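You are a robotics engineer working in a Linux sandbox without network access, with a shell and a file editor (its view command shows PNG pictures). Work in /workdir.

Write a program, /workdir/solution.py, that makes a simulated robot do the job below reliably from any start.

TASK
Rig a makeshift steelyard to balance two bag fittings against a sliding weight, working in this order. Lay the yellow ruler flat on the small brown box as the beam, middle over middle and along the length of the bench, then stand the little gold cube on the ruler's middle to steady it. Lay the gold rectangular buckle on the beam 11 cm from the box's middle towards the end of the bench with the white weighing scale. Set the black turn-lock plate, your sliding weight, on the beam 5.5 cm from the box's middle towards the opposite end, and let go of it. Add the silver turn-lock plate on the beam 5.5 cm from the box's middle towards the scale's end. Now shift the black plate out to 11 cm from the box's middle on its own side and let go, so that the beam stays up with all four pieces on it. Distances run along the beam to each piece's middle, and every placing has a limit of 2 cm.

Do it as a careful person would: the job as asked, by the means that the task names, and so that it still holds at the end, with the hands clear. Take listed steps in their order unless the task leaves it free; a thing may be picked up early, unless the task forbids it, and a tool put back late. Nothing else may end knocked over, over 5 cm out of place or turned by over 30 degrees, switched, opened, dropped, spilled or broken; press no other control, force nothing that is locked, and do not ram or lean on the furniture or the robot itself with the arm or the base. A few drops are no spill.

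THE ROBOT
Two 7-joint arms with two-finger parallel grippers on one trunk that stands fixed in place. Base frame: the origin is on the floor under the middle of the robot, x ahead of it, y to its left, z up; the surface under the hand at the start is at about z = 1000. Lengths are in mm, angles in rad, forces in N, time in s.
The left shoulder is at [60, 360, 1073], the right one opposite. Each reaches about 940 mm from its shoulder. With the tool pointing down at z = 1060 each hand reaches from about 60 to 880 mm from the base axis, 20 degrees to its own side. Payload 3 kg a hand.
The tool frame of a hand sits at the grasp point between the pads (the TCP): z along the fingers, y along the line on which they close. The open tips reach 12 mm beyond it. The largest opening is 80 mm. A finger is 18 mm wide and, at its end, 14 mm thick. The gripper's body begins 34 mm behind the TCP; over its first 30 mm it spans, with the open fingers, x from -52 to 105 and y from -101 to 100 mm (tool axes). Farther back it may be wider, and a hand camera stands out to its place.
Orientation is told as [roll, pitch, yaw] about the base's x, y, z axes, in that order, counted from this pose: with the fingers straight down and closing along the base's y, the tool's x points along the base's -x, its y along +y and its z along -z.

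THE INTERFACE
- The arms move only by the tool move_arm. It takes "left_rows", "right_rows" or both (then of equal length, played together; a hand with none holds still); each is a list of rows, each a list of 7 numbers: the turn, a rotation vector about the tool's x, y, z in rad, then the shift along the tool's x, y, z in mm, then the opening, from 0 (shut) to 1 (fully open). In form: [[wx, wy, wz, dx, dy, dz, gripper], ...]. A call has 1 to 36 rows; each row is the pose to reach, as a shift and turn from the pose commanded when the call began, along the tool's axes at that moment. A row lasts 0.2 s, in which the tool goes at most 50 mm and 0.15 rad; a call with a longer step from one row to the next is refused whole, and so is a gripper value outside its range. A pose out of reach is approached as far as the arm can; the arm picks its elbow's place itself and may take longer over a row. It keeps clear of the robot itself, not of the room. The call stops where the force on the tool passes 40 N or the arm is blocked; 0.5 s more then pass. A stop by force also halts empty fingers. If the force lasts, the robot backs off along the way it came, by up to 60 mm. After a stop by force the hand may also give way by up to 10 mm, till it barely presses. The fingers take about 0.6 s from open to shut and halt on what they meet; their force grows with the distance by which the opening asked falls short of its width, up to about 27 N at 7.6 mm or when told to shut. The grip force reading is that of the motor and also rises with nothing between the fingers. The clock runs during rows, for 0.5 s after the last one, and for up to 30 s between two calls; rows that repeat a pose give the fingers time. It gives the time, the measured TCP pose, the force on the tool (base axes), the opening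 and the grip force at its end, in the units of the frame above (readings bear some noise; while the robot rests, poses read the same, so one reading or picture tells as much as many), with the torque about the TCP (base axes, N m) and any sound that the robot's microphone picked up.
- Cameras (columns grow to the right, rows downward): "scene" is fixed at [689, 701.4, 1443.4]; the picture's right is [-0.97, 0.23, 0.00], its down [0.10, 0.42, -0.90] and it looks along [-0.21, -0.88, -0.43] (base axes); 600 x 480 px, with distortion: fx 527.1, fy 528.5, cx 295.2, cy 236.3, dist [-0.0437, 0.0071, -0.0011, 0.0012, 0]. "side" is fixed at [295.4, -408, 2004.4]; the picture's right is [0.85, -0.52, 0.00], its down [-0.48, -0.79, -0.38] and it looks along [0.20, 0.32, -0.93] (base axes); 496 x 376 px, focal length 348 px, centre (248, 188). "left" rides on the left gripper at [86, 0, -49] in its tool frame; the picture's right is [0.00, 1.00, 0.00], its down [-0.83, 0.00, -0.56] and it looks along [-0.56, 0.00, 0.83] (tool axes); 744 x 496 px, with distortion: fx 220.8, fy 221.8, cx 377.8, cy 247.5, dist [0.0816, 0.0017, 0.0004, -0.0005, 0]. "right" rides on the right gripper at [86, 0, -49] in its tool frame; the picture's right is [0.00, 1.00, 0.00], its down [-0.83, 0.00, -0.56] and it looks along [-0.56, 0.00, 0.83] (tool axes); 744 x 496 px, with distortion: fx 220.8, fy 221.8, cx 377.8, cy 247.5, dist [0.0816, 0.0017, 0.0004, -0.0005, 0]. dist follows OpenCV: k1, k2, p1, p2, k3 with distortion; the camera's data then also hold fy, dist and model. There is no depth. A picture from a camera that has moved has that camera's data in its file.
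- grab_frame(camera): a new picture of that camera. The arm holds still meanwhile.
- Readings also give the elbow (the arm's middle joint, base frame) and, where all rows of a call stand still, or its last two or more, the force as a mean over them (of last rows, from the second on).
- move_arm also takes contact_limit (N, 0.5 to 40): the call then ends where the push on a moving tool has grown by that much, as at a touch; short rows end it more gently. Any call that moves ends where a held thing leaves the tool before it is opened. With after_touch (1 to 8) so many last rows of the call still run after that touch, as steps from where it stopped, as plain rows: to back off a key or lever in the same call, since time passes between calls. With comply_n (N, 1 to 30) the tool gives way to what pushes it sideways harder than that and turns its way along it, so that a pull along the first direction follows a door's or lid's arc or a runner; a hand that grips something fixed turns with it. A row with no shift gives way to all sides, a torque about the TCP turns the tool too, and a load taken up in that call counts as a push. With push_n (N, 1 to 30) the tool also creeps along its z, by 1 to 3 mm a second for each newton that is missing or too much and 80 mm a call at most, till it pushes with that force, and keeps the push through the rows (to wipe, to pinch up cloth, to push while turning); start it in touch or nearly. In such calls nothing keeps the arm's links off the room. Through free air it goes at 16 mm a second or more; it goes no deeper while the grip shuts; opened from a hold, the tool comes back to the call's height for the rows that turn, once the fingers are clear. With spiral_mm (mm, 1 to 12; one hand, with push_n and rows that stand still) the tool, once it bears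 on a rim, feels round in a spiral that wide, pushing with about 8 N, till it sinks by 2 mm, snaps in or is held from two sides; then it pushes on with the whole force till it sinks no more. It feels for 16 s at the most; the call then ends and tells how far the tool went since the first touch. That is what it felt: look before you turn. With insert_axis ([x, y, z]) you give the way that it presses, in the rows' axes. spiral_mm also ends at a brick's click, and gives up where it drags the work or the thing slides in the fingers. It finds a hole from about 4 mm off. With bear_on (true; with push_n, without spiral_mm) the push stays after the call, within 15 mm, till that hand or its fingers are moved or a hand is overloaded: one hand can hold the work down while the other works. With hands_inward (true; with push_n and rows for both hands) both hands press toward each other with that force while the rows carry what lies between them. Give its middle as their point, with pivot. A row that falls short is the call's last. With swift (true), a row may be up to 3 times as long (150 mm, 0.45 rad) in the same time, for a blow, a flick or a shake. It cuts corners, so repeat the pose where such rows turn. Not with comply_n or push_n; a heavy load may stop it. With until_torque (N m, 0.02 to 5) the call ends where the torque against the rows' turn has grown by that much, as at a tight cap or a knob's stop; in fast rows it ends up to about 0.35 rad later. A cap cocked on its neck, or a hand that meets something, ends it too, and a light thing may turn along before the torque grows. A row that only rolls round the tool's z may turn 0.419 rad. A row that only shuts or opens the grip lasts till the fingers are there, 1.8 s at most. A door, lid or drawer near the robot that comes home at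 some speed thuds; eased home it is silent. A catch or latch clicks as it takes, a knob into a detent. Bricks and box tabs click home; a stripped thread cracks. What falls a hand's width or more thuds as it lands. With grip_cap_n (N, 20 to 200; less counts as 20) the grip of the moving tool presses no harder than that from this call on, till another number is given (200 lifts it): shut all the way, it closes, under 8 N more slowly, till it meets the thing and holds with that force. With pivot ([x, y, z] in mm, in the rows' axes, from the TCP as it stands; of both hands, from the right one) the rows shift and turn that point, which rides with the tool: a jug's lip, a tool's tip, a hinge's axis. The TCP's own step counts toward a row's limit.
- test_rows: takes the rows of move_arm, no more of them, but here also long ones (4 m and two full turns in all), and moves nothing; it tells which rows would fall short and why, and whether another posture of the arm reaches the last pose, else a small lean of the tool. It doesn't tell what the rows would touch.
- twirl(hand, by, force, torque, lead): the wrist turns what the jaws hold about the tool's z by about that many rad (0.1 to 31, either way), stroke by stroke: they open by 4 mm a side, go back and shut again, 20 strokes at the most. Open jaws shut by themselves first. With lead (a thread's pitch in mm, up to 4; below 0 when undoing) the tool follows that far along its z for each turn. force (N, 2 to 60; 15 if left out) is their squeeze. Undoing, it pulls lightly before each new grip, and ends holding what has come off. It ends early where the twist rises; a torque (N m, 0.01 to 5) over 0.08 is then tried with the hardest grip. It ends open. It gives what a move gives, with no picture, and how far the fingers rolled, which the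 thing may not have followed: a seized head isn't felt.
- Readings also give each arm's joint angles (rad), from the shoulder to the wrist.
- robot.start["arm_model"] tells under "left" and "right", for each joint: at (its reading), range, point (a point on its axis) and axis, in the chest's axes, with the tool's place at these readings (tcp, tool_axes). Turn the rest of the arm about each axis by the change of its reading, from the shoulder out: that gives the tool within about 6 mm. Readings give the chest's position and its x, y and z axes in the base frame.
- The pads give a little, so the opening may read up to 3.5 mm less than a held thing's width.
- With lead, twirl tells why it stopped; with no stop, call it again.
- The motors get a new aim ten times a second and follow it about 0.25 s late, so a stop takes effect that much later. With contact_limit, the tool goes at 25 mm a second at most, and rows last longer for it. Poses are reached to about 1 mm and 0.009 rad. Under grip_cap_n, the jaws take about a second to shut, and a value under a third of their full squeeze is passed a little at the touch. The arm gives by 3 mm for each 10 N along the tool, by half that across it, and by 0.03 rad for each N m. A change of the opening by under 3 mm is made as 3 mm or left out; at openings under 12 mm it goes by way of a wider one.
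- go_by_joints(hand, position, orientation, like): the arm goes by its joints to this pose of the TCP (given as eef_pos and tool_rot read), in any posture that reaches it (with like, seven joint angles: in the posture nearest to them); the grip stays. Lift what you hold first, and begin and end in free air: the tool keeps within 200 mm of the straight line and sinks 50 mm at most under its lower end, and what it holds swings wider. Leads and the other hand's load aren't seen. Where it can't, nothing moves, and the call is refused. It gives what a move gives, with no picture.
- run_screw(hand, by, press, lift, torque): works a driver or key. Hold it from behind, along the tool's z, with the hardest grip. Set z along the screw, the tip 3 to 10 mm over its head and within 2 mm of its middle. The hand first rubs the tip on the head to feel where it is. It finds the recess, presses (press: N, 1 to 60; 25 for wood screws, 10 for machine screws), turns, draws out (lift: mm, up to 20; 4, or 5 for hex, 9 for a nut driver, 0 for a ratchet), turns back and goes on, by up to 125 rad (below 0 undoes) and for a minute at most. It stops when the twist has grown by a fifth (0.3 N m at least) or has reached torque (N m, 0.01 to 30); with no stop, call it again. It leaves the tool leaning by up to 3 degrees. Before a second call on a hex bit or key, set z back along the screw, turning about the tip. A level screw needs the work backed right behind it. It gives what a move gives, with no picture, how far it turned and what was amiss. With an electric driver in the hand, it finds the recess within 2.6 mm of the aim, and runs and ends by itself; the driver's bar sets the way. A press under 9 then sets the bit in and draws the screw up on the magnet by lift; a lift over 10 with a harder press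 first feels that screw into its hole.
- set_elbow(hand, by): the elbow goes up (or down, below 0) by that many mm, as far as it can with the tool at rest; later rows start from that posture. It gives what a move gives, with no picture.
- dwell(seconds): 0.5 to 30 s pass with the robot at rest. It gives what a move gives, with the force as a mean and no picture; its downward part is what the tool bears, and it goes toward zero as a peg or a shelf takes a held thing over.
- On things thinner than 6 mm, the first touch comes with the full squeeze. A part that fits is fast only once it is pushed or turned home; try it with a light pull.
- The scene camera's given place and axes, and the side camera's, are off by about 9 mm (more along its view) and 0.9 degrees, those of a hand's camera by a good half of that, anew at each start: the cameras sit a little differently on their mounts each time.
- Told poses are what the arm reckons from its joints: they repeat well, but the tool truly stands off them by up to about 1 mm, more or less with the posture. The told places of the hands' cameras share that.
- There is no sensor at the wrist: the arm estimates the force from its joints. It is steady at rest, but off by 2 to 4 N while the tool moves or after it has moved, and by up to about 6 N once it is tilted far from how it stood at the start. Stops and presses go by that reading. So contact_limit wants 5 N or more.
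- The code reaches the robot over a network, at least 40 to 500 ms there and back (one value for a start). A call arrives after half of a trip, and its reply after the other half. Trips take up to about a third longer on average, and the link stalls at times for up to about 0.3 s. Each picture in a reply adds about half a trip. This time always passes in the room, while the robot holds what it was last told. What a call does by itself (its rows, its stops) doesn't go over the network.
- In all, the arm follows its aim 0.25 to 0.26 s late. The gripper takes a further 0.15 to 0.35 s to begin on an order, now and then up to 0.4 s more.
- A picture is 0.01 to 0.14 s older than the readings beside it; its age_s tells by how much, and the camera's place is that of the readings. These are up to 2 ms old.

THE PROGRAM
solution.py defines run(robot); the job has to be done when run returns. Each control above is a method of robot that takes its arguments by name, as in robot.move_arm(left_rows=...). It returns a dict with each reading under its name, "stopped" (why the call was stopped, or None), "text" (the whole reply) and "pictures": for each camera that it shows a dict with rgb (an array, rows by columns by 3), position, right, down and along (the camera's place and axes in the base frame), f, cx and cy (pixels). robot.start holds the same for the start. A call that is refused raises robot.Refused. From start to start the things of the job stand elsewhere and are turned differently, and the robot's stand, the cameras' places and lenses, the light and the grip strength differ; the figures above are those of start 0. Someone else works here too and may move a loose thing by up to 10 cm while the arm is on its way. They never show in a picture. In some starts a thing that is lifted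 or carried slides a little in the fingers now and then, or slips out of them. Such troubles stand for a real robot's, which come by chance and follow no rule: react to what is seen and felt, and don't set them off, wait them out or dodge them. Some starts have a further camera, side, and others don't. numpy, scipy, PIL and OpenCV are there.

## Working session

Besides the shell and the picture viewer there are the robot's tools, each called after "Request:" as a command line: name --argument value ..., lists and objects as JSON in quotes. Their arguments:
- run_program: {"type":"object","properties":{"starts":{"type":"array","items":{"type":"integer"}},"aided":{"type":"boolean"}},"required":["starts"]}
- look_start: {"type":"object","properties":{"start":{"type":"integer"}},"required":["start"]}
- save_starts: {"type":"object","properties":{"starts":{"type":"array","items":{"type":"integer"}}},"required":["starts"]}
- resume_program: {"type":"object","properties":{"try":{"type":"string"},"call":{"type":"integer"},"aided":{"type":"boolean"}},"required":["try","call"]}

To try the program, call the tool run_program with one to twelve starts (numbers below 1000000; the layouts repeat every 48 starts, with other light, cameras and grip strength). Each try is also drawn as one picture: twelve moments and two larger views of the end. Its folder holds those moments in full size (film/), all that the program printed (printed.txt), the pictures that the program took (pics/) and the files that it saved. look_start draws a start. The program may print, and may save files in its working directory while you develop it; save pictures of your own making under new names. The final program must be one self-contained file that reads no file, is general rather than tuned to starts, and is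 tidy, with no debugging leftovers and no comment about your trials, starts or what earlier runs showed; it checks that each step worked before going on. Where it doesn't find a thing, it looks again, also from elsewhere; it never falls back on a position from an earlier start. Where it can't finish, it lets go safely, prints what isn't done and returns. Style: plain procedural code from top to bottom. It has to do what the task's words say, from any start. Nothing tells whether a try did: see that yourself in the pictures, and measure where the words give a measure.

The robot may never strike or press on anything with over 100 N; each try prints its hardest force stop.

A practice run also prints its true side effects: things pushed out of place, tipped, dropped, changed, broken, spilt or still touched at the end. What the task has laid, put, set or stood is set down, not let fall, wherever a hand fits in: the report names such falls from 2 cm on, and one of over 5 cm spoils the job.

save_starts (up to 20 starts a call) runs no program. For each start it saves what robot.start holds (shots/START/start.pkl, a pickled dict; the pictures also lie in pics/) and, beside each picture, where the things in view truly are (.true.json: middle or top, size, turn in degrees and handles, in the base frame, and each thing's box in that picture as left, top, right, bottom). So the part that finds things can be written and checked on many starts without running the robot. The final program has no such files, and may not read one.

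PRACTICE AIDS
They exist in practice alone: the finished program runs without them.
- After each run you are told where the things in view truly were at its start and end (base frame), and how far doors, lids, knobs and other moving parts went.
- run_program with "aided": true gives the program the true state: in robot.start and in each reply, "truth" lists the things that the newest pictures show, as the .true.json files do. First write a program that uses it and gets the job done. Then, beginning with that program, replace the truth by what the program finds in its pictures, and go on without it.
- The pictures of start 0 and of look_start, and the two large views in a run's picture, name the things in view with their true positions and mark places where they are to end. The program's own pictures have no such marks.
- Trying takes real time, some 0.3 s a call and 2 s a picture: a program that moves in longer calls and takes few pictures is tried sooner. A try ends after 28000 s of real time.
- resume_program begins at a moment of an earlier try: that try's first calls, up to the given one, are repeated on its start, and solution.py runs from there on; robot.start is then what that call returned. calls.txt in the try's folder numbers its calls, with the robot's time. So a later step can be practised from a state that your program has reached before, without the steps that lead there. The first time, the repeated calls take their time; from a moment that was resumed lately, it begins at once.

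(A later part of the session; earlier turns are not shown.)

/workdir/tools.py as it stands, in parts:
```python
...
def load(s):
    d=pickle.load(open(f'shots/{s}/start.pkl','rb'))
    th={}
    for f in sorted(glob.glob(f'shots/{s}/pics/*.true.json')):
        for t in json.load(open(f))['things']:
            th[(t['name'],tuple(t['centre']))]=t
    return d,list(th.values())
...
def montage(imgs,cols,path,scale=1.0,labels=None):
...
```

```bash
cd /workdir && cat dev/p4_move.py dev/aided_job.py tools.py
```

```text
# ---------------------------------------------------------------- moving

def reading(hand, what):
    return np.array(state["reply"][f"{hand}_{what}"], float)


def measured_pose(hand):
    point, (_, lean, yaw) = reading(hand, "eef_pos"), reading(hand, "tool_rot")
    rough_yaw = bearing(hand, point) + OUTWARD[hand] * reading(hand, "joint angles")[6]
    return np.r_[point, nearest_angle(yaw, rough_yaw), lean]


def measured_axes(hand):
    return Rotation.from_euler("xyz", reading(hand, "tool_rot")).as_matrix() @ np.diag([-1.0, 1, -1])


def follow(hand, way, step, **options):
    """Take the tool through some poses, so many mm a row. Tells whether it came to the last."""
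    poses = [state["aim"][hand]]
    for end in way:
        start = poses[-1]
        count = max(1, np.linalg.norm(end[:3] - start[:3]) / step, np.abs(end[3:] - start[3:]).sum() / 0.12)
        poses += list(np.linspace(start, end, int(np.ceil(count)) + 1)[1:])
    for first in range(1, len(poses), 24):
        part = poses[first:first + 24]
        aim, axes = state["aim"][hand], state["axes"][hand]
        rows = [[*Rotation.from_matrix(axes.T @ tool_axes(pose)).as_rotvec(), *((pose[:3] - aim[:3]) @ axes),
                 state["opening"][hand] / FULL_OPENING] for pose in part]
        state["reply"] = robot.move_arm(**{f"{hand}_rows": np.array(rows).tolist()}, **options)
        miss = measured_pose(hand) - part[-1]
        arrived = np.linalg.norm(miss[:3]) < 3.5 and np.abs(miss[3:]).max() < 0.03
        if state["reply"]["stopped"] or not arrived:
            state["aim"][hand], state["axes"][hand] = measured_pose(hand), measured_axes(hand)
            return False
        state["aim"][hand], state["axes"][hand] = part[-1], tool_axes(part[-1])
    return True


def set_fingers(hand, opening):
    state["opening"][hand] = opening
    follow(hand, [state["aim"][hand]] * 2, 1)
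    return float(reading(hand, "width"))


def feel_along(hand, way, step):
    """Follow a way gently, and give up where the tool twice meets something at one spot."""
    for _ in range(4):
        before = state["aim"][hand]
        ahead = np.argmin([np.linalg.norm(pose[:3] - before[:3]) for pose in way])
        if follow(hand, way[min(ahead + 1, len(way) - 1):], step, contact_limit=6):
            return True
        if np.linalg.norm(state["aim"][hand][:3] - before[:3]) < 1.5 or "left the tool" in state["reply"]["text"]:
            break
    return False


def touch_down(hand, pose):
    """Lower the tool until it rests on something at about this pose. Tells whether it does."""
    feel_along(hand, [shifted(pose, [0, 0, -5])], 1.0)
    return abs(state["aim"][hand][2] - pose[2]) < 3.5


def safe_height(pose, shape, blocks, least):
    """The height at which a shape, given in the tool's axes, passes over the bench and the blocks."""
    points = shape @ tool_axes(pose).T
    height = state["bench"] + least - points[:, 2].min()
    for place, size in blocks:
        level = (points + pose[:3]) * [1, 1, 0] + [0, 0, place[2]]
        over = points[distance_to(level, place, size) < 15, 2]
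        height = max(height, place[2] + size[2] + 10 - over.min(initial=np.inf))
    return height


def travel(hand, goal, held=None):
    """Go to a pose over everything in the way; low with a load, well up without one."""
    start = state["aim"][hand]
    shape = np.vstack([HAND_SKIN, skin(finger_blocks(FULL_OPENING))] + ([held["skin"]] if held else []))
    blocks = obstacles(places, held and held["name"])
    count = max(np.linalg.norm(goal[:2] - start[:2]) / 24, np.abs(goal[3:] - start[3:]).sum() / 0.11)
    if count < 0.5:
        return follow(hand, [goal], 20)
    way = np.linspace(start, goal, int(count) + 2)
    if held:
        way[:, 2] = min(start[2], goal[2])
    needed = np.array([max(safe_height(nearby, shape, blocks, 30 if held else 100)
                           for nearby in (pose, within_reach(hand, shifted(pose, [0, 0, 60])))) for pose in way])
    apart = np.abs(np.subtract.outer(np.arange(len(way)), np.arange(len(way))))
    way[:, 2] = np.maximum(way[:, 2], (needed - 20 * np.maximum(apart - 1, 0)).max(1))
    return follow(hand, [within_reach(hand, pose) for pose in way] + [goal], 32 if held else 45)


def park(hand):
    if np.abs(state["aim"][hand] - PARKED[hand]).max() > 1:
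        state["opening"][hand] = FULL_OPENING
        travel(hand, PARKED[hand])


PARKED = {h: np.array([400., 400 * OUTWARD[h], 1260, 0, 0]) for h in HANDS}
import pickle
LOG = []
def truth():
    th = state["reply"]["truth"]; out = {}
    m = {'ruler': 'ruler', 'small brown box': 'box', 'letter die': 'cube', 'buckle': 'buckle'}
    pl = iter(PLATES)
    for t in th:
        n = m.get(t['name']) or (next(pl) if t['name'] == 'turn-lock plate' else None)
        if n: out[n] = np.array([*t['centre'][:2], t['foot_top_z'][0], np.radians(t['yaw']), t['tilt'], t['centre'][2]])
    return out
def tr(n):
    t = truth()[n]; return '%s %s yaw %d tilt %d' % (n, t[[0, 1, 5]].astype(int), np.degrees(t[3]), t[4])
def snap(hand, tag, name=None):
    r = robot.grab_frame(camera=hand); state["reply"]["truth"] = r["truth"]
    p = dict(r["pictures"][hand]); p["rgb"] = cv2.imencode('.png', p["rgb"])[1]
    LOG.append(dict(tag=tag, name=name, hand=hand, pic=p, truth=truth(), pose=measured_pose(hand), axes=measured_axes(hand), width=float(reading(hand, 'width'))))
def is_bare(P):
    b = state["b0"]; return P[:, 0].min() > b[0] - 200 and P[:, 0].max() < b[0] + 150
def refresh():
    for n, t in truth().items():
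        if n in places and np.linalg.norm(places[n][:3] - t[:3]) > 6: say('   CHANGED', n, places[n][:3].round(), '->', tr(n), state["reply"]["time"])
        places[n] = t[:4]
def say(*a): print('%6.1f' % state['reply']['time'], *a, file=open('dbg.txt', 'a'))

def carry(grip, goal, detour):
    name, hand = grip["name"], grip["hand"]
    say(name, hand, 'turn', round(np.degrees(grip["turn"])), 'lean', round(np.degrees(grip["lean"])), 'off', grip["offset"], 'lift', grip["lift"], 'detour' if detour else '', goal.round(1))
    park(HANDS[1 - HANDS.index(hand)])
    was = places[name]
    way = way_out(grip, pose_for(grip, was))
    state["opening"][hand] = grip["opening"]
    if not travel(hand, way[-1]): say('TRAVEL SHORT', state["reply"]["stopped"], measured_pose(hand).round(2), way[-1].round(2))
    snap(hand, 'hover', name); refresh()
    if np.linalg.norm(was[:2] - places[name][:2]) > 3: return False
    pose = way[0]
    ok = feel_along(hand, way[:0:-1] + [shifted(pose, [0, 0, 0 if grip["lift"] else 3])], 5)
    if ok and not grip["lift"]: ok = touch_down(hand, pose)
    if not ok: say('DESCENT STOPPED', state["reply"]["stopped"], measured_pose(hand).round(2), pose.round(2))
    refresh()
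    if not ok or np.linalg.norm(was[:2] - places[name][:2]) > 3:
        follow(hand, way[1:], 15); return False
    if grip["lean"] or not grip["lift"]: snap(hand, 'down', name)
    w = set_fingers(hand, 0); height = measured_pose(hand)[2] - was[2]
    say('  shut', w, 'height %.1f (%.1f)' % (height, grip["height"]), tr(name))
    snap(hand, 'shut', name)
    local = (skin([block_of(name)]) @ turn_z(was[3]).T + was[:3] - pose[:3]) @ tool_axes(pose)
    held = {"name": name, "skin": local}
    def rel():
        t = truth()[name]; m = measured_pose(hand)
        return 'rel %s yaw %d tilt %d w %.1f' % (((t[[0, 1, 5]] - m[:3]) @ turn_z(m[3])).round(1), np.degrees(nearest_angle(t[3] - m[3], 0, QUARTER)), t[4], reading(hand, 'width'))
    say('  ', rel())
    ok = follow(hand, way[1:], 12); say('  lifted', rel())
    target = pose_for(dict(grip, height=height), goal); way2 = way_out(grip, target)
    if ok: ok = travel(hand, way2[-1], held); say('  carried', rel())
    if ok:
        snap(hand, 'held', name)
        ok = follow(hand, way2[:0:-1], 6); say('  low', rel())
    if ok:
        snap(hand, 'low', name)
        if detour or name in ("ruler", "cube"):
            follow(hand, [shifted(target, [0, 0, 3])], 3); ok = touch_down(hand, target)
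        else: ok = follow(hand, [shifted(target, [0, 0, 1.2])], 2.5)
        say('  set', ok, rel(), 'z err %.1f' % (measured_pose(hand)[2] - target[2]), tr('ruler'))
    if not ok or reading(hand, 'width') < 2:
        say('  LOST?', state["reply"]["stopped"], measured_pose(hand).round(2), tr(name))
    set_fingers(hand, grip["opening"])
    if np.linalg.norm(state["aim"][hand][:3] - target[:3]) < 20: follow(hand, way2[1:], 10)
    snap(hand, 'after', name); say('  after', tr(name))
    places[name] = truth()[name][:4]; refresh()
    return np.linalg.norm(places[name][:3] - goal[:3]) < 8 and not detour

def run(the_robot):
    global robot
    robot = the_robot
    state.update(reply=robot.start, bench=1000., along=QUARTER, opening={h: 80. for h in HANDS})
    state.update(aim={h: measured_pose(h) for h in HANDS}, axes={h: measured_axes(h) for h in HANDS})
    follow('left', [state['aim']['left']], 10)
    refresh(); b = state["b0"] = places["box"]
    state["ends"] = [(np.array([b[0], b[1] + 710, 1000, 0]), (500, 400, 195)), (np.array([b[0], b[1] - 895, 1000, 0]), (500, 400, 100))]
    try:
        for hand, pose in (("left", [480, 200, 1250, 0, 0]), ("right", [480, -280, 1250, 0, 0]), ("left", [620, 100, 1230, 0, 0.25]), ("right", [620, -330, 1230, 0, 0.25])):
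            travel(hand, np.array(pose, float)); snap(hand, 'survey'); refresh()
        for name, distance in STEPS[1:5]:
            for _ in range(4):
                grip, goal, detour = plan_carry(name, distance)
                if not detour: break
                carry(grip, goal, detour)
        for name, distance in STEPS:
            for _ in range(5):
                grip, goal, detour = plan_carry(name, distance)
                if grip is None: say('NO PLAN', name); return
                if truth()[name][4] > 10: say('TILTED', tr(name)); return
                if carry(grip, goal, detour): break
            else: say('GAVE UP'); return
        hand = grip["hand"]; state["opening"][hand] = 80.
        travel(hand, within_reach(hand, np.r_[places["box"][:3] + [-50, 0, 190], 0, 0])); snap(hand, 'final')
        park(hand); say('DONE')
    finally:
        pickle.dump(LOG, open('log.pkl', 'wb'))
import pickle, json, glob, numpy as np
def load(s):
    d=pickle.load(open(f'shots/{s}/start.pkl','rb'))
    th={}
    for f in sorted(glob.glob(f'shots/{s}/pics/*.true.json')):
        for t in json.load(open(f))['things']:
            th[(t['name'],tuple(t['centre']))]=t
    return d,list(th.values())
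from PIL import Image, ImageDraw
def montage(imgs,cols,path,scale=1.0,labels=None):
    ims=[Image.fromarray(i) if isinstance(i,np.ndarray) else i for i in imgs]
    ims=[i.resize((int(i.width*scale),int(i.height*scale)),Image.LANCZOS) for i in ims]
    w=max(i.width for i in ims);h=max(i.height for i in ims)
    rows=(len(ims)+cols-1)//cols
    M=Image.new('RGB',(w*cols,h*rows))
    for k,i in enumerate(ims):
        M.paste(i,(k%cols*w,k//cols*h))
        if labels: ImageDraw.Draw(M).text((k%cols*w+3,k//cols*h+3),str(labels[k]),fill=(255,0,255))
    M.save(path)
import cv2
def proj(c,P):
    R=np.array([c['right'],c['down'],c['along']]); K=np.array([[c['f'],0,c['cx']],[0,c.get('fy',c['f']),c['cy']],[0,0,1]])
    P=np.asarray(P,float)
    return cv2.projectPoints((P.reshape(-1,3)-c['position'])@R.T,np.zeros(3),np.zeros(3),K,np.array(c.get('dist',[0]*5),float))[0].reshape(P.shape[:-1]+(2,))
def named(th):
    out={}
    m={'ruler':'ruler','small brown box':'box','letter die':'cube','buckle':'buckle'}
    pl=sorted([t for t in th if t['name']=='turn-lock plate'],key=lambda t:-t['centre'][1])
    for t in th:
        if t['name'] in m: out[m[t['name']]]=t
    out['black'],out['silver']=pl
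    return {k:np.array([t['centre'][0],t['centre'][1],t['foot_top_z'][0],np.radians(t['yaw'])]) for k,t in out.items()}
```

```bash
cd /workdir && for s in 6 12 1; do echo "=== $s"; cat runs/006_start$s/dbg.txt; done; ls runs/006_start6 runs/006_start6/film
```

```text
=== 6
  10.6 ruler right turn 0 lean 0 off 0 lift 0  [ 670.     0.  1070.     1.6]
  30.2   shut 32.9 height 12.3 (12.0) ruler [ 508 -364 1002] yaw -90 tilt 0
  30.2    rel [ -0.   -0.4 -10.3] yaw 0 tilt 0 w 32.9
  32.2   lifted rel [  0.4 -58.  -71.2] yaw -1 tilt 180 w 23.0
  32.2   LOST? stopped in row 5 (right hand): the held thing left the tool; the commanded pose is now the measured one [ 507.   -364.   1072.2    -1.58    0.  ] ruler [ 449 -364 1001] yaw -92 tilt 180
  33.2   after ruler [ 449 -364 1001] yaw -92 tilt 180
  33.2 TILTED ruler [ 449 -364 1001] yaw -92 tilt 180
=== 12
  12.8 ruler right turn 180 lean 0 off 0 lift 0  [ 670.     0.  1070.     4.7]
  34.1   shut 32.9 height 12.2 (12.0) ruler [ 626 -269 1002] yaw -90 tilt 0
  34.1    rel [  0.1  -0.1 -10.2] yaw 0 tilt 0 w 32.9
  36.4   lifted rel [ -0.   -0.6 -10.3] yaw 0 tilt 0 w 32.9
  40.3   carried rel [  0.4   0.3 -11.1] yaw 0 tilt 0 w 32.9
  42.7   low rel [ -0.3   0.1 -11.3] yaw 0 tilt 0 w 32.9
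  49.3   set True rel [  0.   -0.1 -11.2] yaw 0 tilt 0 w 32.9 z err 0.0 ruler [ 670    0 1071] yaw -90 tilt 0
  52.6   after ruler [ 669    0 1071] yaw -90 tilt 0
  52.6 cube right turn 90 lean 10 off 0 lift 4  [ 669.     0.  1073.     4.7]
  65.5   shut 21.7 height 17.0 (17.4) cube [ 801  -26 1011] yaw 104 tilt 0
  65.5    rel [ 0.2 -0.  -6. ] yaw 0 tilt 0 w 21.7
  67.8   lifted rel [ -5.7   8.8 -60.6] yaw 6 tilt 0 w 0.0
  67.8   LOST? stopped in row 6 (right hand): the held thing left the tool; the commanded pose is now the measured one [ 7.9130e+02 -2.7900e+01  1.0716e+03  3.3900e+00  1.7000e-01] cube [ 799  -35 1011] yaw 111 tilt 0
  69.6   after cube [ 799  -35 1011] yaw 111 tilt 0
  69.6 cube right turn 90 lean 10 off 0 lift 4  [ 669.     0.  1073.     4.7]
  78.5   shut 21.7 height 17.3 (17.4) cube [ 799  -35 1011] yaw 111 tilt 0
  78.5    rel [ 0.5 -0.3 -6.3] yaw 0 tilt 0 w 21.7
  81.1   lifted rel [ 1.5  0.3 -6.3] yaw 0 tilt 0 w 21.7
  84.6   carried rel [ 13.4   1.9 -85. ] yaw 7 tilt 0 w 0.0
  84.6   LOST? stopped in row 13 (right hand): the held thing left the tool; the commanded pose is now the measured one [ 7.503e+02 -2.580e+01  1.096e+03  2.290e+00  1.800e-01] cube [ 740  -17 1011] yaw 49 tilt 0
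  86.3   after cube [ 740  -17 1011] yaw 49 tilt 0
  86.3 NO PLAN cube
=== 1
  12.8 ruler right turn 180 lean 0 off 0 lift 0  [ 720.     0.  1070.     4.7]
  33.6   shut 32.9 height 12.3 (12.0) ruler [ 572 -208 1002] yaw -90 tilt 0
  33.6    rel [ -0.1   0.2 -10.3] yaw 0 tilt 0 w 32.9
  35.6   lifted rel [  0.    0.1 -10.9] yaw 0 tilt 0 w 32.9
  39.1   carried rel [ -0.5   0.3 -11. ] yaw 0 tilt 0 w 32.9
  41.1   low rel [ -0.5  -0.3 -10.3] yaw 0 tilt 0 w 32.9
  46.8   set True rel [  0.1   0.  -10.8] yaw 0 tilt 0 w 32.9 z err -0.5 ruler [ 720    0 1071] yaw -90 tilt 0
  50.3   after ruler [ 721    0 1071] yaw -90 tilt 0
  50.3 cube right turn 90 lean 0 off 0 lift 4  [ 721.    -0.  1073.     4.7]
  61.7   shut 21.8 height 16.5 (16.0) cube [ 735 -415 1011] yaw -40 tilt 0
  61.7    rel [-2.4 -0.1 -5.5] yaw 0 tilt 0 w 21.8
  64.0   lifted rel [-1.8  0.3 -5.5] yaw 0 tilt 0 w 21.8
  68.8   carried rel [-1.2 -0.4 -5.8] yaw 0 tilt 0 w 21.8
  71.0   low rel [-1.2 -0.2 -4.9] yaw 0 tilt 0 w 21.8
  77.0   set True rel [-1.1 -0.7 -5.4] yaw 0 tilt 0 w 21.8 z err -0.1 ruler [ 721    1 1071] yaw -90 tilt 0
  80.6   after cube [ 720    0 1084] yaw -90 tilt 0
  80.6 buckle left turn 180 lean 0 off 0 lift 0  [ 721.   110.  1073.     1.6]
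 101.3   shut 35.9 height 12.7 (12.0) buckle [ 560  201 1003] yaw -134 tilt 0
 101.3    rel [ 0.8 -0.7 -9.7] yaw 0 tilt 0 w 35.9
 103.3   lifted rel [  1.   -0.2 -10.2] yaw 0 tilt 0 w 35.9
 109.1   carried rel [  0.8  -0.2 -10. ] yaw 0 tilt 1 w 35.9
 111.2   low rel [  0.8   0.3 -10.3] yaw 0 tilt 0 w 35.9
 113.3   set True rel [  0.5   0.2 -10.3] yaw 0 tilt 0 w 35.9 z err 0.6 ruler [ 721    0 1071] yaw -90 tilt 0
 117.2   after buckle [ 721  109 1075] yaw 90 tilt 0
 117.2 black plate left turn 0 lean -10 off 0 lift 6  [ 721.   -55.  1073.     4.7]
 126.9   shut 5.2 height 18.9 (19.4) black plate [ 640  250 1009] yaw -90 tilt 0
 126.9    rel [-0.6  0.2 -9.9] yaw 0 tilt 0 w 5.2
 129.2   lifted rel [ -0.6   0.2 -10.1] yaw 0 tilt 0 w 5.2
 133.4   carried rel [ -0.2   0.2 -10.4] yaw 0 tilt 1 w 5.2
 135.7   low rel [ -0.7   0.5 -10. ] yaw 0 tilt 1 w 5.2
 137.8   set True rel [ -0.7   0.3 -10.9] yaw 0 tilt 1 w 5.2 z err 1.0 ruler [ 721    0 1071] yaw -90 tilt 0
 141.1   after black plate [ 721  -55 1081] yaw -90 tilt 0
 141.1 silver plate left turn 0 lean 0 off 0 lift 6  [ 721.    55.  1073.     4.7]
 150.3   shut 5.2 height 18.1 (18.0) silver plate [ 560   10 1008] yaw -90 tilt 0
 150.3    rel [ -0.4   0.2 -10.1] yaw 0 tilt 0 w 5.2
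 152.4   lifted rel [-0.3 -0.5 -9.5] yaw 0 tilt 0 w 5.2
 155.2   carried rel [-0.4  0.1 -9.9] yaw 0 tilt 0 w 5.2
 157.3   low rel [  0.2   0.3 -10.2] yaw 0 tilt 0 w 5.2
 159.4   set True rel [ -0.    0.2 -10.1] yaw 0 tilt 0 w 5.2 z err 1.0 ruler [ 721    0 1071] yaw -90 tilt 0
 162.9   after silver plate [ 721   54 1081] yaw -90 tilt 0
 162.9 black plate right turn 180 lean 0 off 0 lift 6  [ 721.  -110.  1073.     4.7]
 180.0   shut 5.5 height 16.1 (18.0) black plate [ 722  -55 1081] yaw -90 tilt 0
 180.0    rel [ 1.3 -0.1 -8.1] yaw 0 tilt 0 w 5.5
 181.7   lifted rel [ 1.6 -0.1 -7.7] yaw 0 tilt 0 w 5.5
 183.4   carried rel [ 0.8 -0.1 -7.8] yaw 0 tilt 0 w 5.5
 185.6   low rel [ 0.9  0.1 -7.8] yaw 0 tilt 0 w 5.5
 187.7   set True rel [ 0.8  0.2 -8. ] yaw 0 tilt 0 w 5.5 z err -0.1 ruler [ 721    0 1071] yaw -90 tilt 0
 190.9   after black plate [ 728 -110 1081] yaw -89 tilt 0
 202.4 DONE
runs/006_start6:
calls.txt
dbg.txt
film
film.png
log.pkl
pics
printed.txt
solution.py

runs/006_start6/film:
00_0s.png
01_8s.png
02_8s.png
03_16s.png
04_16s.png
05_21s.png
06_21s.png
07_26s.png
08_26s.png
09_32s.png
10_32s.png
11_33s.png
```

```bash
cd /workdir && grep -H -E "CHANGED|LOST|STOPPED|SHORT|NO PLAN|TILTED|GAVE|DONE" runs/006_start*/dbg.txt | cut -c1-220
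```

```text
runs/006_start0/dbg.txt:  30.1    CHANGED buckle [ 688.  155. 1000.] -> buckle [ 616  149 1002] yaw -41 tilt 0 30.1
runs/006_start0/dbg.txt: 273.9 DONE
runs/006_start1/dbg.txt: 202.4 DONE
runs/006_start10/dbg.txt:  34.8   LOST? stopped in row 13 (right hand): the held thing left the tool; the commanded pose is now the measured one [ 720.     -0.   1117.9     1.57    0.  ] ruler [ 719   -2 1071] yaw -90 ti
runs/006_start10/dbg.txt:  49.6   LOST? stopped in row 5 (right hand): the held thing left the tool; the commanded pose is now the measured one [ 6.1150e+02 -3.6420e+02  1.0688e+03 -9.1000e-01 -0.0000e+00] cube [ 612 -36
runs/006_start10/dbg.txt:  60.8   LOST? stopped in row 5 (right hand): the held thing left the tool; the commanded pose is now the measured one [ 6.3790e+02 -2.7740e+02  1.0757e+03 -6.9000e-01  0.0000e+00] cube [ 626 -31
runs/006_start10/dbg.txt: 128.6    CHANGED black plate [ 640.  250. 1000.] -> black plate [ 588  256 1008] yaw -86 tilt 0 128.6
runs/006_start10/dbg.txt: 206.4 DONE
runs/006_start11/dbg.txt: 185.8   LOST? None [ 5.685e+02  4.340e+01  1.123e+03 -1.570e+00  1.000e-02] black plate [ 569   44 1114] yaw -90 tilt 0
runs/006_start11/dbg.txt: 244.5 DONE
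runs/006_start12/dbg.txt:  67.8   LOST? stopped in row 6 (right hand): the held thing left the tool; the commanded pose is now the measured one [ 7.9130e+02 -2.7900e+01  1.0716e+03  3.3900e+00  1.7000e-01] cube [ 799  -3
runs/006_start12/dbg.txt:  84.6   LOST? stopped in row 13 (right hand): the held thing left the tool; the commanded pose is now the measured one [ 7.503e+02 -2.580e+01  1.096e+03  2.290e+00  1.800e-01] cube [ 740  -17 10
runs/006_start12/dbg.txt:  86.3 NO PLAN cube
runs/006_start2/dbg.txt:  59.0    CHANGED ruler [ 560. -223. 1000.] -> ruler [ 575 -273 1001] yaw -90 tilt 0 59.0
runs/006_start2/dbg.txt: 217.6 DONE
runs/006_start4/dbg.txt:  42.0   LOST? None [ 710.1    26.   1115.6     1.56    0.  ] ruler [ 710   47 1105] yaw 90 tilt 0
runs/006_start4/dbg.txt: 232.9 DONE
runs/006_start5/dbg.txt: 101.7    CHANGED cube [ 530.  -81. 1000.] -> cube [ 516  -24 1011] yaw 168 tilt 0 101.7
runs/006_start5/dbg.txt: 104.1    CHANGED cube [ 516.  -24. 1000.] -> cube [ 511   -4 1011] yaw 169 tilt 0 104.1
runs/006_start5/dbg.txt: 235.8 DONE
runs/006_start6/dbg.txt:  32.2   LOST? stopped in row 5 (right hand): the held thing left the tool; the commanded pose is now the measured one [ 507.   -364.   1072.2    -1.58    0.  ] ruler [ 449 -364 1001] yaw -92 tilt
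runs/006_start6/dbg.txt:  33.2 TILTED ruler [ 449 -364 1001] yaw -92 tilt 180
runs/006_start7/dbg.txt:  60.1   LOST? stopped in row 5 (right hand): the held thing left the tool; the commanded pose is now the measured one [ 773.3  -253.5  1057.9     1.57   -0.  ] ruler [ 774 -254 1001] yaw -90 tilt
runs/006_start7/dbg.txt: 217.1 DONE
runs/006_start8/dbg.txt: 194.2 DONE
runs/006_start9/dbg.txt: 197.2 TRAVEL SHORT None [ 5.8640e+02  2.0120e+02  1.0797e+03  1.5700e+00 -1.0000e-02] [ 589.87  199.86 1078.      1.57    0.  ]
runs/006_start9/dbg.txt: 207.3   LOST? stopped in row 8 (right hand): the held thing left the tool; the commanded pose is now the measured one [ 629.7    50.9  1106.2     1.57   -0.  ] black plate [ 621   88 1008] yaw -8
runs/006_start9/dbg.txt: 226.6   LOST? stopped in row 5 (right hand): the held thing left the tool; the commanded pose is now the measured one [ 6.2040e+02  6.1000e+00  1.1046e+03  1.0000e-02 -4.4000e-01] black plate [ 6
runs/006_start9/dbg.txt: 300.5 DONE
```

```bash
cd /workdir && for s in 4 11; do echo "=== $s"; grep -n -B6 -A4 "LOST" runs/006_start$s/dbg.txt | cut -c1-200; done; for s in 9; do echo "=== $s"; tail -42 runs/006_start$s/dbg.txt | cut -c1-200; done; echo ==10; head -32 runs/006_start10/dbg.txt | cut -c1-200;
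```

```text
=== 4
1-  11.7 ruler right turn 0 lean 0 off -20 lift 0  [ 720.    50.  1070.     1.6]
2-  31.9   shut 32.8 height 12.7 (12.0) ruler [ 727 -375 1002] yaw -90 tilt 0
3-  31.9    rel [ 20.    0.1 -10.7] yaw 0 tilt 0 w 32.8
4-  33.9   lifted rel [ 20.4   0.4 -11.5] yaw 0 tilt 1 w 32.8
5-  42.0   carried rel [ 21.    0.2 -10.6] yaw 0 tilt 0 w 32.8
6:  42.0   LOST? None [ 710.1    26.   1115.6     1.56    0.  ] ruler [ 710   47 1105] yaw 90 tilt 0
7-  43.5   after ruler [ 710   46 1071] yaw 91 tilt 0
8-  43.5 ruler left turn 180 lean 0 off 0 lift 0  [ 720.    50.  1070.     1.6]
9-  64.0   shut 32.8 height 12.3 (12.0) ruler [ 709   47 1071] yaw 91 tilt 0
10-  64.0    rel [ -1.7  -0.4 -11.3] yaw 0 tilt 0 w 32.8
=== 11
32- 167.0   after buckle [ 568  209 1075] yaw -90 tilt 0
33- 167.0 black plate left turn 0 lean 0 off 0 lift 6  [ 569.    45.  1073.     4.7]
34- 178.9   shut 5.2 height 17.3 (18.0) black plate [ 490  350 1008] yaw -90 tilt 0
35- 178.9    rel [-0.2  0.5 -9.3] yaw 0 tilt 0 w 5.2
36- 181.5   lifted rel [ 0.2 -0.3 -8.2] yaw 0 tilt 0 w 5.2
37- 185.8   carried rel [-0.6  0.5 -9. ] yaw 0 tilt 0 w 5.2
38: 185.8   LOST? None [ 5.685e+02  4.340e+01  1.123e+03 -1.570e+00  1.000e-02] black plate [ 569   44 1114] yaw -90 tilt 0
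39- 187.6   after black plate [ 569   44 1081] yaw -90 tilt 0
40- 187.6 silver plate left turn 0 lean 0 off 0 lift 6  [ 569.   155.  1073.     4.7]
41- 197.9   shut 5.2 height 18.6 (18.0) silver plate [ 410  110 1009] yaw -90 tilt 0
42- 197.9    rel [ 0.5  0.  -9.6] yaw 0 tilt 0 w 5.2
=== 9
 179.6   set True rel [-0.4 -0.4 -9.5] yaw 0 tilt 0 w 43.9 z err 1.3 ruler [ 669  -49 1071] yaw 90 tilt 0
 182.9   after buckle [ 669   60 1075] yaw 90 tilt 0
 182.9 black plate right turn 180 lean 0 off 0 lift 6  [ 669.  -105.  1073.     4.7]
 197.2 TRAVEL SHORT None [ 5.8640e+02  2.0120e+02  1.0797e+03  1.5700e+00 -1.0000e-02] [ 589.87  199.86 1078.      1.57    0.  ]
 202.6   shut 5.0 height 18.5 (18.0) black plate [ 590  200 1008] yaw -90 tilt 0
 202.6    rel [  0.1   0.2 -10.5] yaw 0 tilt 0 w 5.0
 204.7   lifted rel [  0.    0.7 -10.4] yaw 0 tilt 0 w 5.0
 207.3   carried rel [ 37.1   8.6 -98.2] yaw 0 tilt 0 w 0.0
 207.3   LOST? stopped in row 8 (right hand): the held thing left the tool; the commanded pose is now the measured one [ 629.7    50.9  1106.2     1.57   -0.  ] black plate [ 621   88 1008] yaw -89 ti
 208.3   after black plate [ 621   88 1008] yaw -89 tilt 0
 208.3 black plate right turn 90 lean -25 off 0 lift 6  [ 669.  -105.  1073.     4.7]
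 222.4   shut 21.1 height 20.1 (20.7) black plate [ 621   88 1008] yaw -89 tilt 0
 222.4    rel [ -0.2  -0.3 -12.1] yaw 0 tilt 0 w 21.1
 224.9   lifted rel [  0.3   0.3 -11.6] yaw 0 tilt 0 w 21.1
 226.6   carried rel [-15.   30.1 -96.6] yaw -6 tilt 0 w 0.0
 226.6   LOST? stopped in row 5 (right hand): the held thing left the tool; the commanded pose is now the measured one [ 6.2040e+02  6.1000e+00  1.1046e+03  1.0000e-02 -4.4000e-01] black plate [ 605  
 228.1   after black plate [ 605   36 1008] yaw -96 tilt 0
 228.1 black plate right turn 90 lean -20 off 0 lift 6  [ 669.  -105.  1073.     4.7]
 238.2   shut 21.1 height 20.4 (20.4) black plate [ 605   36 1008] yaw -96 tilt 0
 238.2    rel [ -0.2   0.1 -12.4] yaw 0 tilt 0 w 21.1
 240.7   lifted rel [  0.1  -0.2 -11.7] yaw 0 tilt 0 w 21.1
 243.2   carried rel [  0.4  -0.2 -11.6] yaw 0 tilt 0 w 21.1
 245.3   low rel [  0.4   0.5 -11.4] yaw 0 tilt 0 w 21.1
 247.2   set True rel [  0.5   0.4 -12.2] yaw 0 tilt 0 w 21.1 z err 1.8 ruler [ 669  -49 1071] yaw 90 tilt 0
 250.4   after black plate [ 669 -105 1081] yaw -90 tilt 0
 250.4 silver plate right turn 180 lean 0 off 0 lift 6  [ 669.     5.  1073.     4.7]
 262.0   shut 5.0 height 18.2 (18.0) silver plate [ 510  -40 1008] yaw -90 tilt 0
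 262.0    rel [  0.7   0.1 -10.2] yaw 0 tilt 0 w 5.0
 263.9   lifted rel [ 0.8 -0.2 -9.6] yaw 0 tilt 0 w 5.0
 266.4   carried rel [ 1.3  0.6 -9.3] yaw 0 tilt 0 w 5.0
 268.3   low rel [  0.5  -0.3 -10.2] yaw 0 tilt 0 w 5.0
 270.2   set True rel [ 0.3  0.6 -9.9] yaw 0 tilt 0 w 5.0 z err 1.7 ruler [ 669  -49 1071] yaw 90 tilt 0
 273.5   after silver plate [ 669    6 1081] yaw -90 tilt 0
 273.5 black plate right turn 180 lean 0 off 0 lift 6  [ 669.  -160.  1073.     4.7]
 280.1   shut 5.0 height 17.8 (18.0) black plate [ 669 -105 1081] yaw -90 tilt 0
 280.1    rel [ 0.4 -0.4 -9.8] yaw 0 tilt 0 w 5.0
 281.6   lifted rel [-0.2 -0.3 -9.2] yaw 0 tilt 0 w 5.0
 283.3   carried rel [ 0.1  0.5 -9.9] yaw 0 tilt 0 w 5.0
 285.1   low rel [ 0.5 -0.2 -9.7] yaw 0 tilt 0 w 5.0
 287.1   set True rel [  0.6  -0.3 -10. ] yaw 0 tilt 0 w 5.0 z err 1.2 ruler [ 669  -49 1071] yaw 90 tilt 0
 290.4   after black plate [ 669 -160 1081] yaw -90 tilt 0
 300.5 DONE
==10
   9.9 ruler right turn 180 lean 0 off 0 lift 0  [ 720.     0.  1070.     4.7]
  29.5   shut 32.8 height 12.1 (12.0) ruler [ 660 -241 1002] yaw -90 tilt 0
  29.5    rel [  0.    0.1 -10.1] yaw 0 tilt 0 w 32.8
  31.2   lifted rel [  0.1  -0.6 -10.1] yaw 0 tilt 0 w 32.8
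  34.8   carried rel [ -2.    1.  -46.9] yaw 0 tilt 0 w 0.0
  34.8   LOST? stopped in row 13 (right hand): the held thing left the tool; the commanded pose is now the measured one [ 720.     -0.   1117.9     1.57    0.  ] ruler [ 719   -2 1071] yaw -90 tilt 0
  35.8   after ruler [ 719   -2 1071] yaw -90 tilt 0
  35.8 cube right turn 90 lean 0 off 0 lift 4  [ 719.     0.  1073.     4.7]
  48.1   shut 21.6 height 16.4 (16.0) cube [ 612 -364 1011] yaw -142 tilt 0
  48.1    rel [ 0.2  0.4 -5.4] yaw 0 tilt 0 w 21.6
  49.6   lifted rel [  0.9  -0.1 -57.8] yaw 0 tilt 0 w 0.0
  49.6   LOST? stopped in row 5 (right hand): the held thing left the tool; the commanded pose is now the measured one [ 6.1150e+02 -3.6420e+02  1.0688e+03 -9.1000e-01 -0.0000e+00] cube [ 612 -365 101
  51.0   after cube [ 612 -365 1011] yaw -142 tilt 0
  51.0 cube right turn 90 lean 0 off 0 lift 4  [ 719.     0.  1073.     4.7]
  57.1   shut 21.8 height 15.6 (16.0) cube [ 612 -364 1011] yaw -142 tilt 0
  57.1    rel [-1.   0.2 -4.6] yaw 0 tilt 0 w 21.8
  58.9   lifted rel [-0.   0.1 -5. ] yaw 0 tilt 0 w 21.8
  60.8   carried rel [ 16.6 -38.9 -64.7] yaw -5 tilt 0 w 0.0
  60.8   LOST? stopped in row 5 (right hand): the held thing left the tool; the commanded pose is now the measured one [ 6.3790e+02 -2.7740e+02  1.0757e+03 -6.9000e-01  0.0000e+00] cube [ 626 -318 101
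  62.1   after cube [ 626 -318 1011] yaw -135 tilt 0
  62.1 cube right turn 90 lean 0 off 0 lift 4  [ 719.     0.  1073.     4.7]
  69.0   shut 21.8 height 16.1 (16.0) cube [ 626 -318 1011] yaw -135 tilt 0
  69.0    rel [ 0.4  0.1 -5.1] yaw 0 tilt 0 w 21.8
  70.8   lifted rel [ 0.1  0.5 -4.7] yaw 0 tilt 0 w 21.8
  74.9   carried rel [-0.   0.2 -5. ] yaw 0 tilt 0 w 21.8
  76.6   low rel [ 0.3  0.  -4.4] yaw 0 tilt 0 w 21.8
  81.9   set True rel [-0.1 -0.1 -5.3] yaw 0 tilt 0 w 21.8 z err -0.8 ruler [ 719   -2 1071] yaw -90 tilt 0
  85.9   after cube [ 719    0 1084] yaw -90 tilt 0
  85.9 buckle left turn 90 lean 0 off 0 lift 0  [ 719.   110.  1073.     4.7]
 106.3   shut 43.8 height 11.9 (12.0) buckle [ 549  -50 1003] yaw 169 tilt 0
 106.3    rel [ 1.1 -0.2 -8.9] yaw 0 tilt 0 w 43.8
 108.2   lifted rel [ 1.2  0.2 -9.6] yaw 0 tilt 0 w 43.8
```

```bash
cd /workdir && for s in 0 2 5 7 8; do echo "=== $s"; grep -E "turn|rel|after" runs/006_start$s/dbg.txt | awk '{ $1=""; print }' | sed 's/ ruler \[.*//' | cut -c1-90 | grep -v -E "^ *(low|after)" | head -60 | awk '/turn/{printf "\n%s |", $0; next}{gsub(/rel|tilt|yaw/,""); printf "%s;", $0}' | tr -s ' '; echo; done; cat runs/006_start6/printed.txt | tail -5
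```

```text
=== 0

 buckle left turn 0 lean 0 off 0 lift 0 detour [ 760. 300. 1000. 4.7] |
 buckle left turn 0 lean 0 off 0 lift 0 detour [ 490. 150. 1000. 4.7] | [-0.3 0.5 -9.4] 0 0 w 35.9; lifted [ 0.1 0.3 -9.9] 0 0 w 35.9; carried [ -0.1 0.2 -10.2] 0 0 w 35.9; set True [-0.1 0.1 -9.6] 0 0 w 35.9 z err 0.2;
 ruler right turn 0 lean 0 off 0 lift 0 [ 670. 0. 1070. 1.6] | [ 0.3 -0.3 -11.9] 0 0 w 32.8; lifted [ 0.6 -0.3 -11.7] 0 0 w 32.8; carried [ -0.3 -0.1 -11.5] 0 1 w 32.8; set True [ -0. -0.4 -10.8] 0 0 w 32.8 z err -0.1;
 cube right turn 90 lean -10 off 0 lift 4 [ 668. 0. 1073. 4.7] | [ 0.4 0. -5. ] 0 0 w 21.8; lifted [-0.1 -0. -5.1] 0 0 w 21.8; carried [ 0.6 -0.3 -5.8] 0 0 w 21.8; set True [ 0.2 0.2 -5. ] 0 0 w 21.8 z err 0.0;
 buckle left turn 0 lean 0 off 0 lift 0 [ 669. 110. 1073. 4.7] | [ 0.6 0.4 -9.6] 0 0 w 35.9; lifted [-0.1 0.3 -9.9] 0 0 w 35.9; carried [ 0.5 0.2 -10.3] 0 0 w 35.9; set True [ 0. -0.2 -10.1] 0 0 w 35.9 z err 0.5;
 black plate left turn 0 lean 0 off 0 lift 6 [ 669. -55. 1073. 4.7] | [ 0.3 -0.5 -10.1] 0 0 w 5.1; lifted [ 0.5 0.1 -9.8] 0 0 w 5.1; carried [ 0.7 0.2 -8.9] 0 0 w 5.1; set True [ 0.4 0.4 -9.5] 0 0 w 5.1 z err 0.4;
 silver plate left turn 0 lean 0 off 0 lift 6 [ 669. 55. 1073. 4.7] | [-0.2 0.5 -9.1] 0 0 w 5.1; lifted [ 0.4 0.1 -9. ] 0 0 w 5.1; carried [ 0.3 -0.4 -9.9] 0 0 w 5.1; set True [ 0. -0.5 -9.7] 0 0 w 5.1 z err 0.6;
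 black plate right turn 180 lean 0 off 0 lift 6 [ 669. -110. 1073. 4.7] | [ -0.7 -0.6 -10.1] 0 0 w 5.1; lifted [ -0.4 -0.3 -10.1] 0 0 w 5.1; carried [ -1.3 -0.4 -10.1] 0 0 w 5.1; set True [-0.9 0.1 -9.7] 0 0 w 5.1 z err 1.6;
=== 2

 buckle left turn 180 lean -5 off 0 lift 0 detour [ 490. 20. 1000. 1.6] | [ 0.5 0.1 -10.5] 0 0 w 35.7; lifted [ 0.9 -0.1 -10.9] 0 0 w 35.7; carried [ 0.9 0. -10.4] 0 0 w 35.7; set True [ 1. -0.1 -10.5] 0 0 w 35.7 z err 0.0;
 ruler right turn 180 lean 0 off 0 lift 0 [ 670. -100. 1070. 4.7] |
 ruler right turn 180 lean 0 off 0 lift 0 [ 670. -100. 1070. 4.7] | [ -0. 0.2 -10.2] 0 0 w 32.8; lifted [ 0.3 0. -10.5] 0 0 w 32.8; carried [ 0.3 0.2 -10.9] 0 0 w 32.8; set True [ 0.5 0. -11.1] 0 0 w 32.8 z err -0.1;
 cube right turn 180 lean 0 off 0 lift 4 [ 670. -100. 1073. 4.7] | [-0.2 0. -5. ] 0 0 w 21.8; lifted [ 0.3 -0.3 -4.7] 0 0 w 21.8; carried [ 0.2 0.1 -4.5] 0 0 w 21.8; set True [ 0.5 0.3 -4.7] 0 0 w 21.8 z err -0.3;
 buckle left turn 180 lean 0 off 0 lift 0 [ 670. 10. 1073. 1.6] | [ 0.3 -0.5 -9.8] 0 0 w 35.7; lifted [ 0.4 -0.1 -9.8] 0 0 w 35.7; carried [ 0.9 -0.7 -9.9] 0 0 w 35.7; set True [ 0.9 -0.9 -10.1] 0 0 w 35.7 z err 0.3;
 black plate right turn 180 lean 0 off 0 lift 6 [ 670. -155. 1073. 4.7] | [-0.8 -0.4 -9.4] 0 0 w 5.2; lifted [-0.8 0.5 -9.3] 0 0 w 5.2; carried [ -0.6 0.3 -10. ] 0 0 w 5.2; set True [-0.3 -0.2 -9.3] 0 0 w 5.2 z err 0.9;
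 silver plate right turn 180 lean 0 off 0 lift 6 [ 670. -45. 1073. 4.7] | [-0.5 -0.1 -9. ] 0 0 w 5.2; lifted [-1. -0.4 -9.1] 0 0 w 5.2; carried [-1.1 0. -8.4] 0 0 w 5.2; set True [-0.5 -0.2 -9.1] 0 0 w 5.2 z err 1.1;
 black plate right turn 180 lean 0 off 0 lift 6 [ 670. -210. 1073. 4.7] | [-1. 0.2 -9.2] 0 0 w 5.2; lifted [-0.7 0. -9.4] 0 0 w 5.2; carried [-0.8 0.3 -9.2] 0 0 w 5.2; set True [-1. 0.1 -8.8] 0 0 w 5.2 z err 0.6;
=== 5

 buckle left turn 270 lean 20 off 0 lift 0 detour [ 540. 170. 1000. 1.6] | [ -0.5 -0.1 -11.6] 0 0 w 43.7; lifted [ -0.7 -0.7 -12.1] 0 0 w 43.7; carried [ 0.7 -0.7 -11.8] 0 0 w 43.7; set True [ -0.3 -0.6 -11.6] 0 0 w 43.7 z err 0.0;
 ruler right turn 0 lean 0 off -20 lift 0 [ 720. 50. 1070. 1.6] | [ 21.7 -0.3 -11. ] 0 0 w 32.7; lifted [ 22.2 0.1 -11.4] 0 0 w 32.7; carried [ 21.6 0.4 -11.8] 0 0 w 32.7; set True [ 21.9 -0.3 -10.9] 0 0 w 32.7 z err -0.1;
 cube left turn 90 lean 0 off 0 lift 4 [ 721. 50. 1073. 4.7] |
 cube left turn 90 lean 0 off 0 lift 4 [ 721. 50. 1073. 4.7] |
 cube left turn 90 lean 0 off 0 lift 4 [ 721. 50. 1073. 4.7] | [ 0.2 -0.3 -3.6] 0 0 w 21.7; lifted [ 0.1 -0.3 -3.4] 0 0 w 21.7; carried [ 0.2 -0.5 -3.9] 0 0 w 21.7; set True [-0. -0.6 -3.4] 0 0 w 21.7 z err -0.2;
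 buckle left turn 270 lean 0 off 0 lift 0 [ 721. 160. 1073. 1.6] | [ 0.7 -0.7 -9.2] 0 0 w 43.7; lifted [ 0.8 -0.6 -10.1] 0 0 w 43.7; carried [ 0.7 -0.7 -10.3] 0 0 w 43.7; set True [ 0.8 -0.5 -10.1] 0 0 w 43.7 z err 0.9;
 black plate left turn 0 lean 0 off 0 lift 6 [ 721. -5. 1073. 4.7] | [ 0.3 0.1 -8.8] 0 0 w 5.0; lifted [ 0.3 0.1 -9.3] 0 0 w 5.0; carried [ 0.4 0. -9.8] 0 0 w 5.0; set True [ 0.5 -0.1 -10. ] 0 0 w 5.0 z err 1.2;
 silver plate left turn 0 lean 0 off 0 lift 6 [ 721. 105. 1073. 4.7] | [ 0.4 0.5 -8.9] 0 0 w 5.0; lifted [ 0.7 -0.3 -9.7] 0 0 w 5.0; carried [ 0.9 0.1 -9.1] 0 0 w 5.0; set True [ 0.4 -0.2 -9.9] 0 0 w 5.0 z err 1.0;
 black plate right turn 180 lean 0 off 0 lift 6 [ 721. -60. 1073. 4.7] | [ 0.5 0.8 -8.8] 0 0 w 5.2; lifted [-0.1 -0.3 -8.2] 0 0 w 5.2; carried [ 0.1 0. -8.8] 0 0 w 5.2; set True [ 0.2 0.6 -9. ] 0 0 w 5.2 z err 0.2;
=== 7

 cube right turn 180 lean 5 off 0 lift 13 detour [ 490. 70. 1000. 3.1] | [ 0. 0.1 -14.1] 0 0 w 21.3; lifted [ 0. -0.4 -14. ] 0 0 w 21.3; carried [ 0.2 0.4 -15.7] 0 0 w 21.3; set True [ -0.3 0.2 -16.1] 0 0 w 21.3 z err 2.0;
 ruler right turn 180 lean 0 off 0 lift 0 [ 670. -50. 1070. 4.7] | [-0.2 0.3 -9.8] 0 0 w 32.7; lifted [ -0.5 -0.7 -56.9] 0 0 w 12.3;
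 ruler right turn 180 lean 0 off 0 lift 0 [ 670. -50. 1070. 4.7] | [ -0.1 0.1 -10.1] 0 0 w 32.7; lifted [ 0. 0.2 -10.3] 0 0 w 32.7; carried [ -0.8 -0.6 -10.7] 0 0 w 32.7; set True [ -0.2 -0.3 -10.8] 0 0 w 32.7 z err -0.3;
 cube right turn 270 lean 0 off 0 lift 4 [ 669. -50. 1073. 1.6] | [ 0.3 0.1 -4.5] 0 0 w 21.6; lifted [-0. -0.4 -4.7] 0 0 w 21.6; carried [ 0.7 -0.7 -5.1] 0 1 w 21.6; set True [ 0.1 0.3 -4.3] 0 0 w 21.6 z err -0.2;
 buckle left turn 0 lean 0 off 0 lift 0 [ 669. 60. 1073. 4.7] | [ 1.1 0.4 -9.7] 0 0 w 35.7; lifted [ 0.4 -0.4 -10.5] 0 0 w 35.7; carried [ -0.2 0. -10.3] 0 0 w 35.7; set True [ 0.2 0.6 -9.9] 0 0 w 35.7 z err 1.2;
 black plate right turn 180 lean 0 off 0 lift 6 [ 669. -105. 1073. 4.7] | [ 1.3 -0. -9.3] 0 0 w 5.1; lifted [ 1.4 0.2 -8.9] 0 0 w 5.1; carried [ 1.4 -0.1 -9.3] 0 0 w 5.1; set True [ 1.6 0.2 -9. ] 0 0 w 5.1 z err 1.7;
 silver plate right turn 180 lean 0 off 0 lift 6 [ 669. 5. 1073. 4.7] | [ 1.2 0.1 -9.9] 0 0 w 5.1; lifted [ 1.2 -0. -10. ] 0 0 w 5.1; carried [ 0.8 0.4 -9.9] 0 0 w 5.1; set True [ 0.7 -0.4 -10.2] 0 0 w 5.1 z err 1.3;
 black plate right turn 180 lean 0 off 0 lift 6 [ 669. -160. 1073. 4.7] | [ 0.6 -0.7 -10.7] 0 0 w 5.1; lifted [ -0.5 -0.3 -11.6] 0 0 w 5.1; carried [ -0. -0.3 -11.7] 0 0 w 5.1; set True [ 0.3 -0.4 -11.9] 0 0 w 5.1 z err 2.2;
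=== 8

 ruler right turn 180 lean 0 off 0 lift 0 [ 570. 100. 1070. 4.7] | [ 0. 0.1 -10.6] 0 0 w 32.9; lifted [ 0.3 0.6 -10.9] 0 0 w 32.9; carried [ 0.2 -0.4 -10.8] 0 0 w 32.9; set True [ -0.5 -0.2 -11.2] 0 0 w 32.9 z err -0.4;
 cube right turn 270 lean 0 off 0 lift 4 [ 570. 100. 1073. 1.6] | [-0.4 -0. -5. ] 0 0 w 21.9; lifted [-0.3 0.3 -5. ] 0 0 w 21.9; carried [ 0.2 -0. -4.6] 0 0 w 21.9; set True [ 0.1 0.2 -4.9] 0 0 w 21.9 z err -0.1;
 buckle left turn 0 lean 0 off 0 lift 0 [ 570. 210. 1073. 4.7] | [-0.2 0.7 -8.5] 0 0 w 36.1; lifted [-0.2 0.1 -9.1] 0 0 w 36.1; carried [-0.4 -0.1 -8.8] 0 0 w 36.1; set True [-0.5 -0.1 -9.1] 0 0 w 36.1 z err 0.6;
 black plate left turn 0 lean 0 off 0 lift 6 [ 570. 45. 1073. 4.7] | [ 0.9 0.8 -8.7] 0 0 w 5.3; lifted [ 0.7 0.6 -9. ] 0 0 w 5.3; carried [ 0.9 0.1 -9.2] 0 0 w 5.3; set True [ 0.8 0. -9.1] 0 0 w 5.3 z err 0.4;
 silver plate left turn 0 lean 0 off 0 lift 6 [ 570. 155. 1073. 4.7] | [ 1.2 0.3 -8.1] 0 0 w 5.3; lifted [ 1.3 0.4 -8.9] 0 0 w 5.3; carried [ 1.5 0. -8.2] 0 0 w 5.3; set True [ 0.8 -0.1 -8.6] 0 0 w 5.3 z err 0.5;
 black plate left turn 0 lean 0 off 0 lift 6 [ 570. -10. 1073. 4.7] | [-0.1 -0.2 -8.8] 0 0 w 5.3; lifted [ 0. 0. -7.9] 0 0 w 5.3; carried [-0.1 0.1 -8.7] 0 0 w 5.3; set True [ 0. 0. -8.8] 0 0 w 5.3 z err 0.0;
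```

```bash
cd /workdir && cat > dev/data.py <<'EOF'
import pickle, glob, cv2, numpy as np
def logs(pattern='runs/00[56]_start*/log.pkl'):
    for f in sorted(glob.glob(pattern)):
        L = pickle.load(open(f,'rb'))
        yield f.split('/')[1], L
def dec(e):
    p = dict(e['pic']); p['rgb'] = cv2.imdecode(p['rgb'], 1); return p
EOF
python -c "
import sys; sys.path.insert(0,'dev')
from data import *; from tools import *
ims=[];lab=[]
for n,L in logs():
    if n in ('006_start1','006_start9'):
        for e in L[:4]: ims.append(dec(e)['rgb']); lab.append(n+' '+e['hand'])
montage(ims,2,'v/a.png',1,lab)
print(L[0]['pic'].keys())
"
```

```text
dict_keys(['position', 'right', 'down', 'along', 'f', 'cx', 'cy', 'fy', 'dist', 'model', 'age_s', 'rgb'])
```

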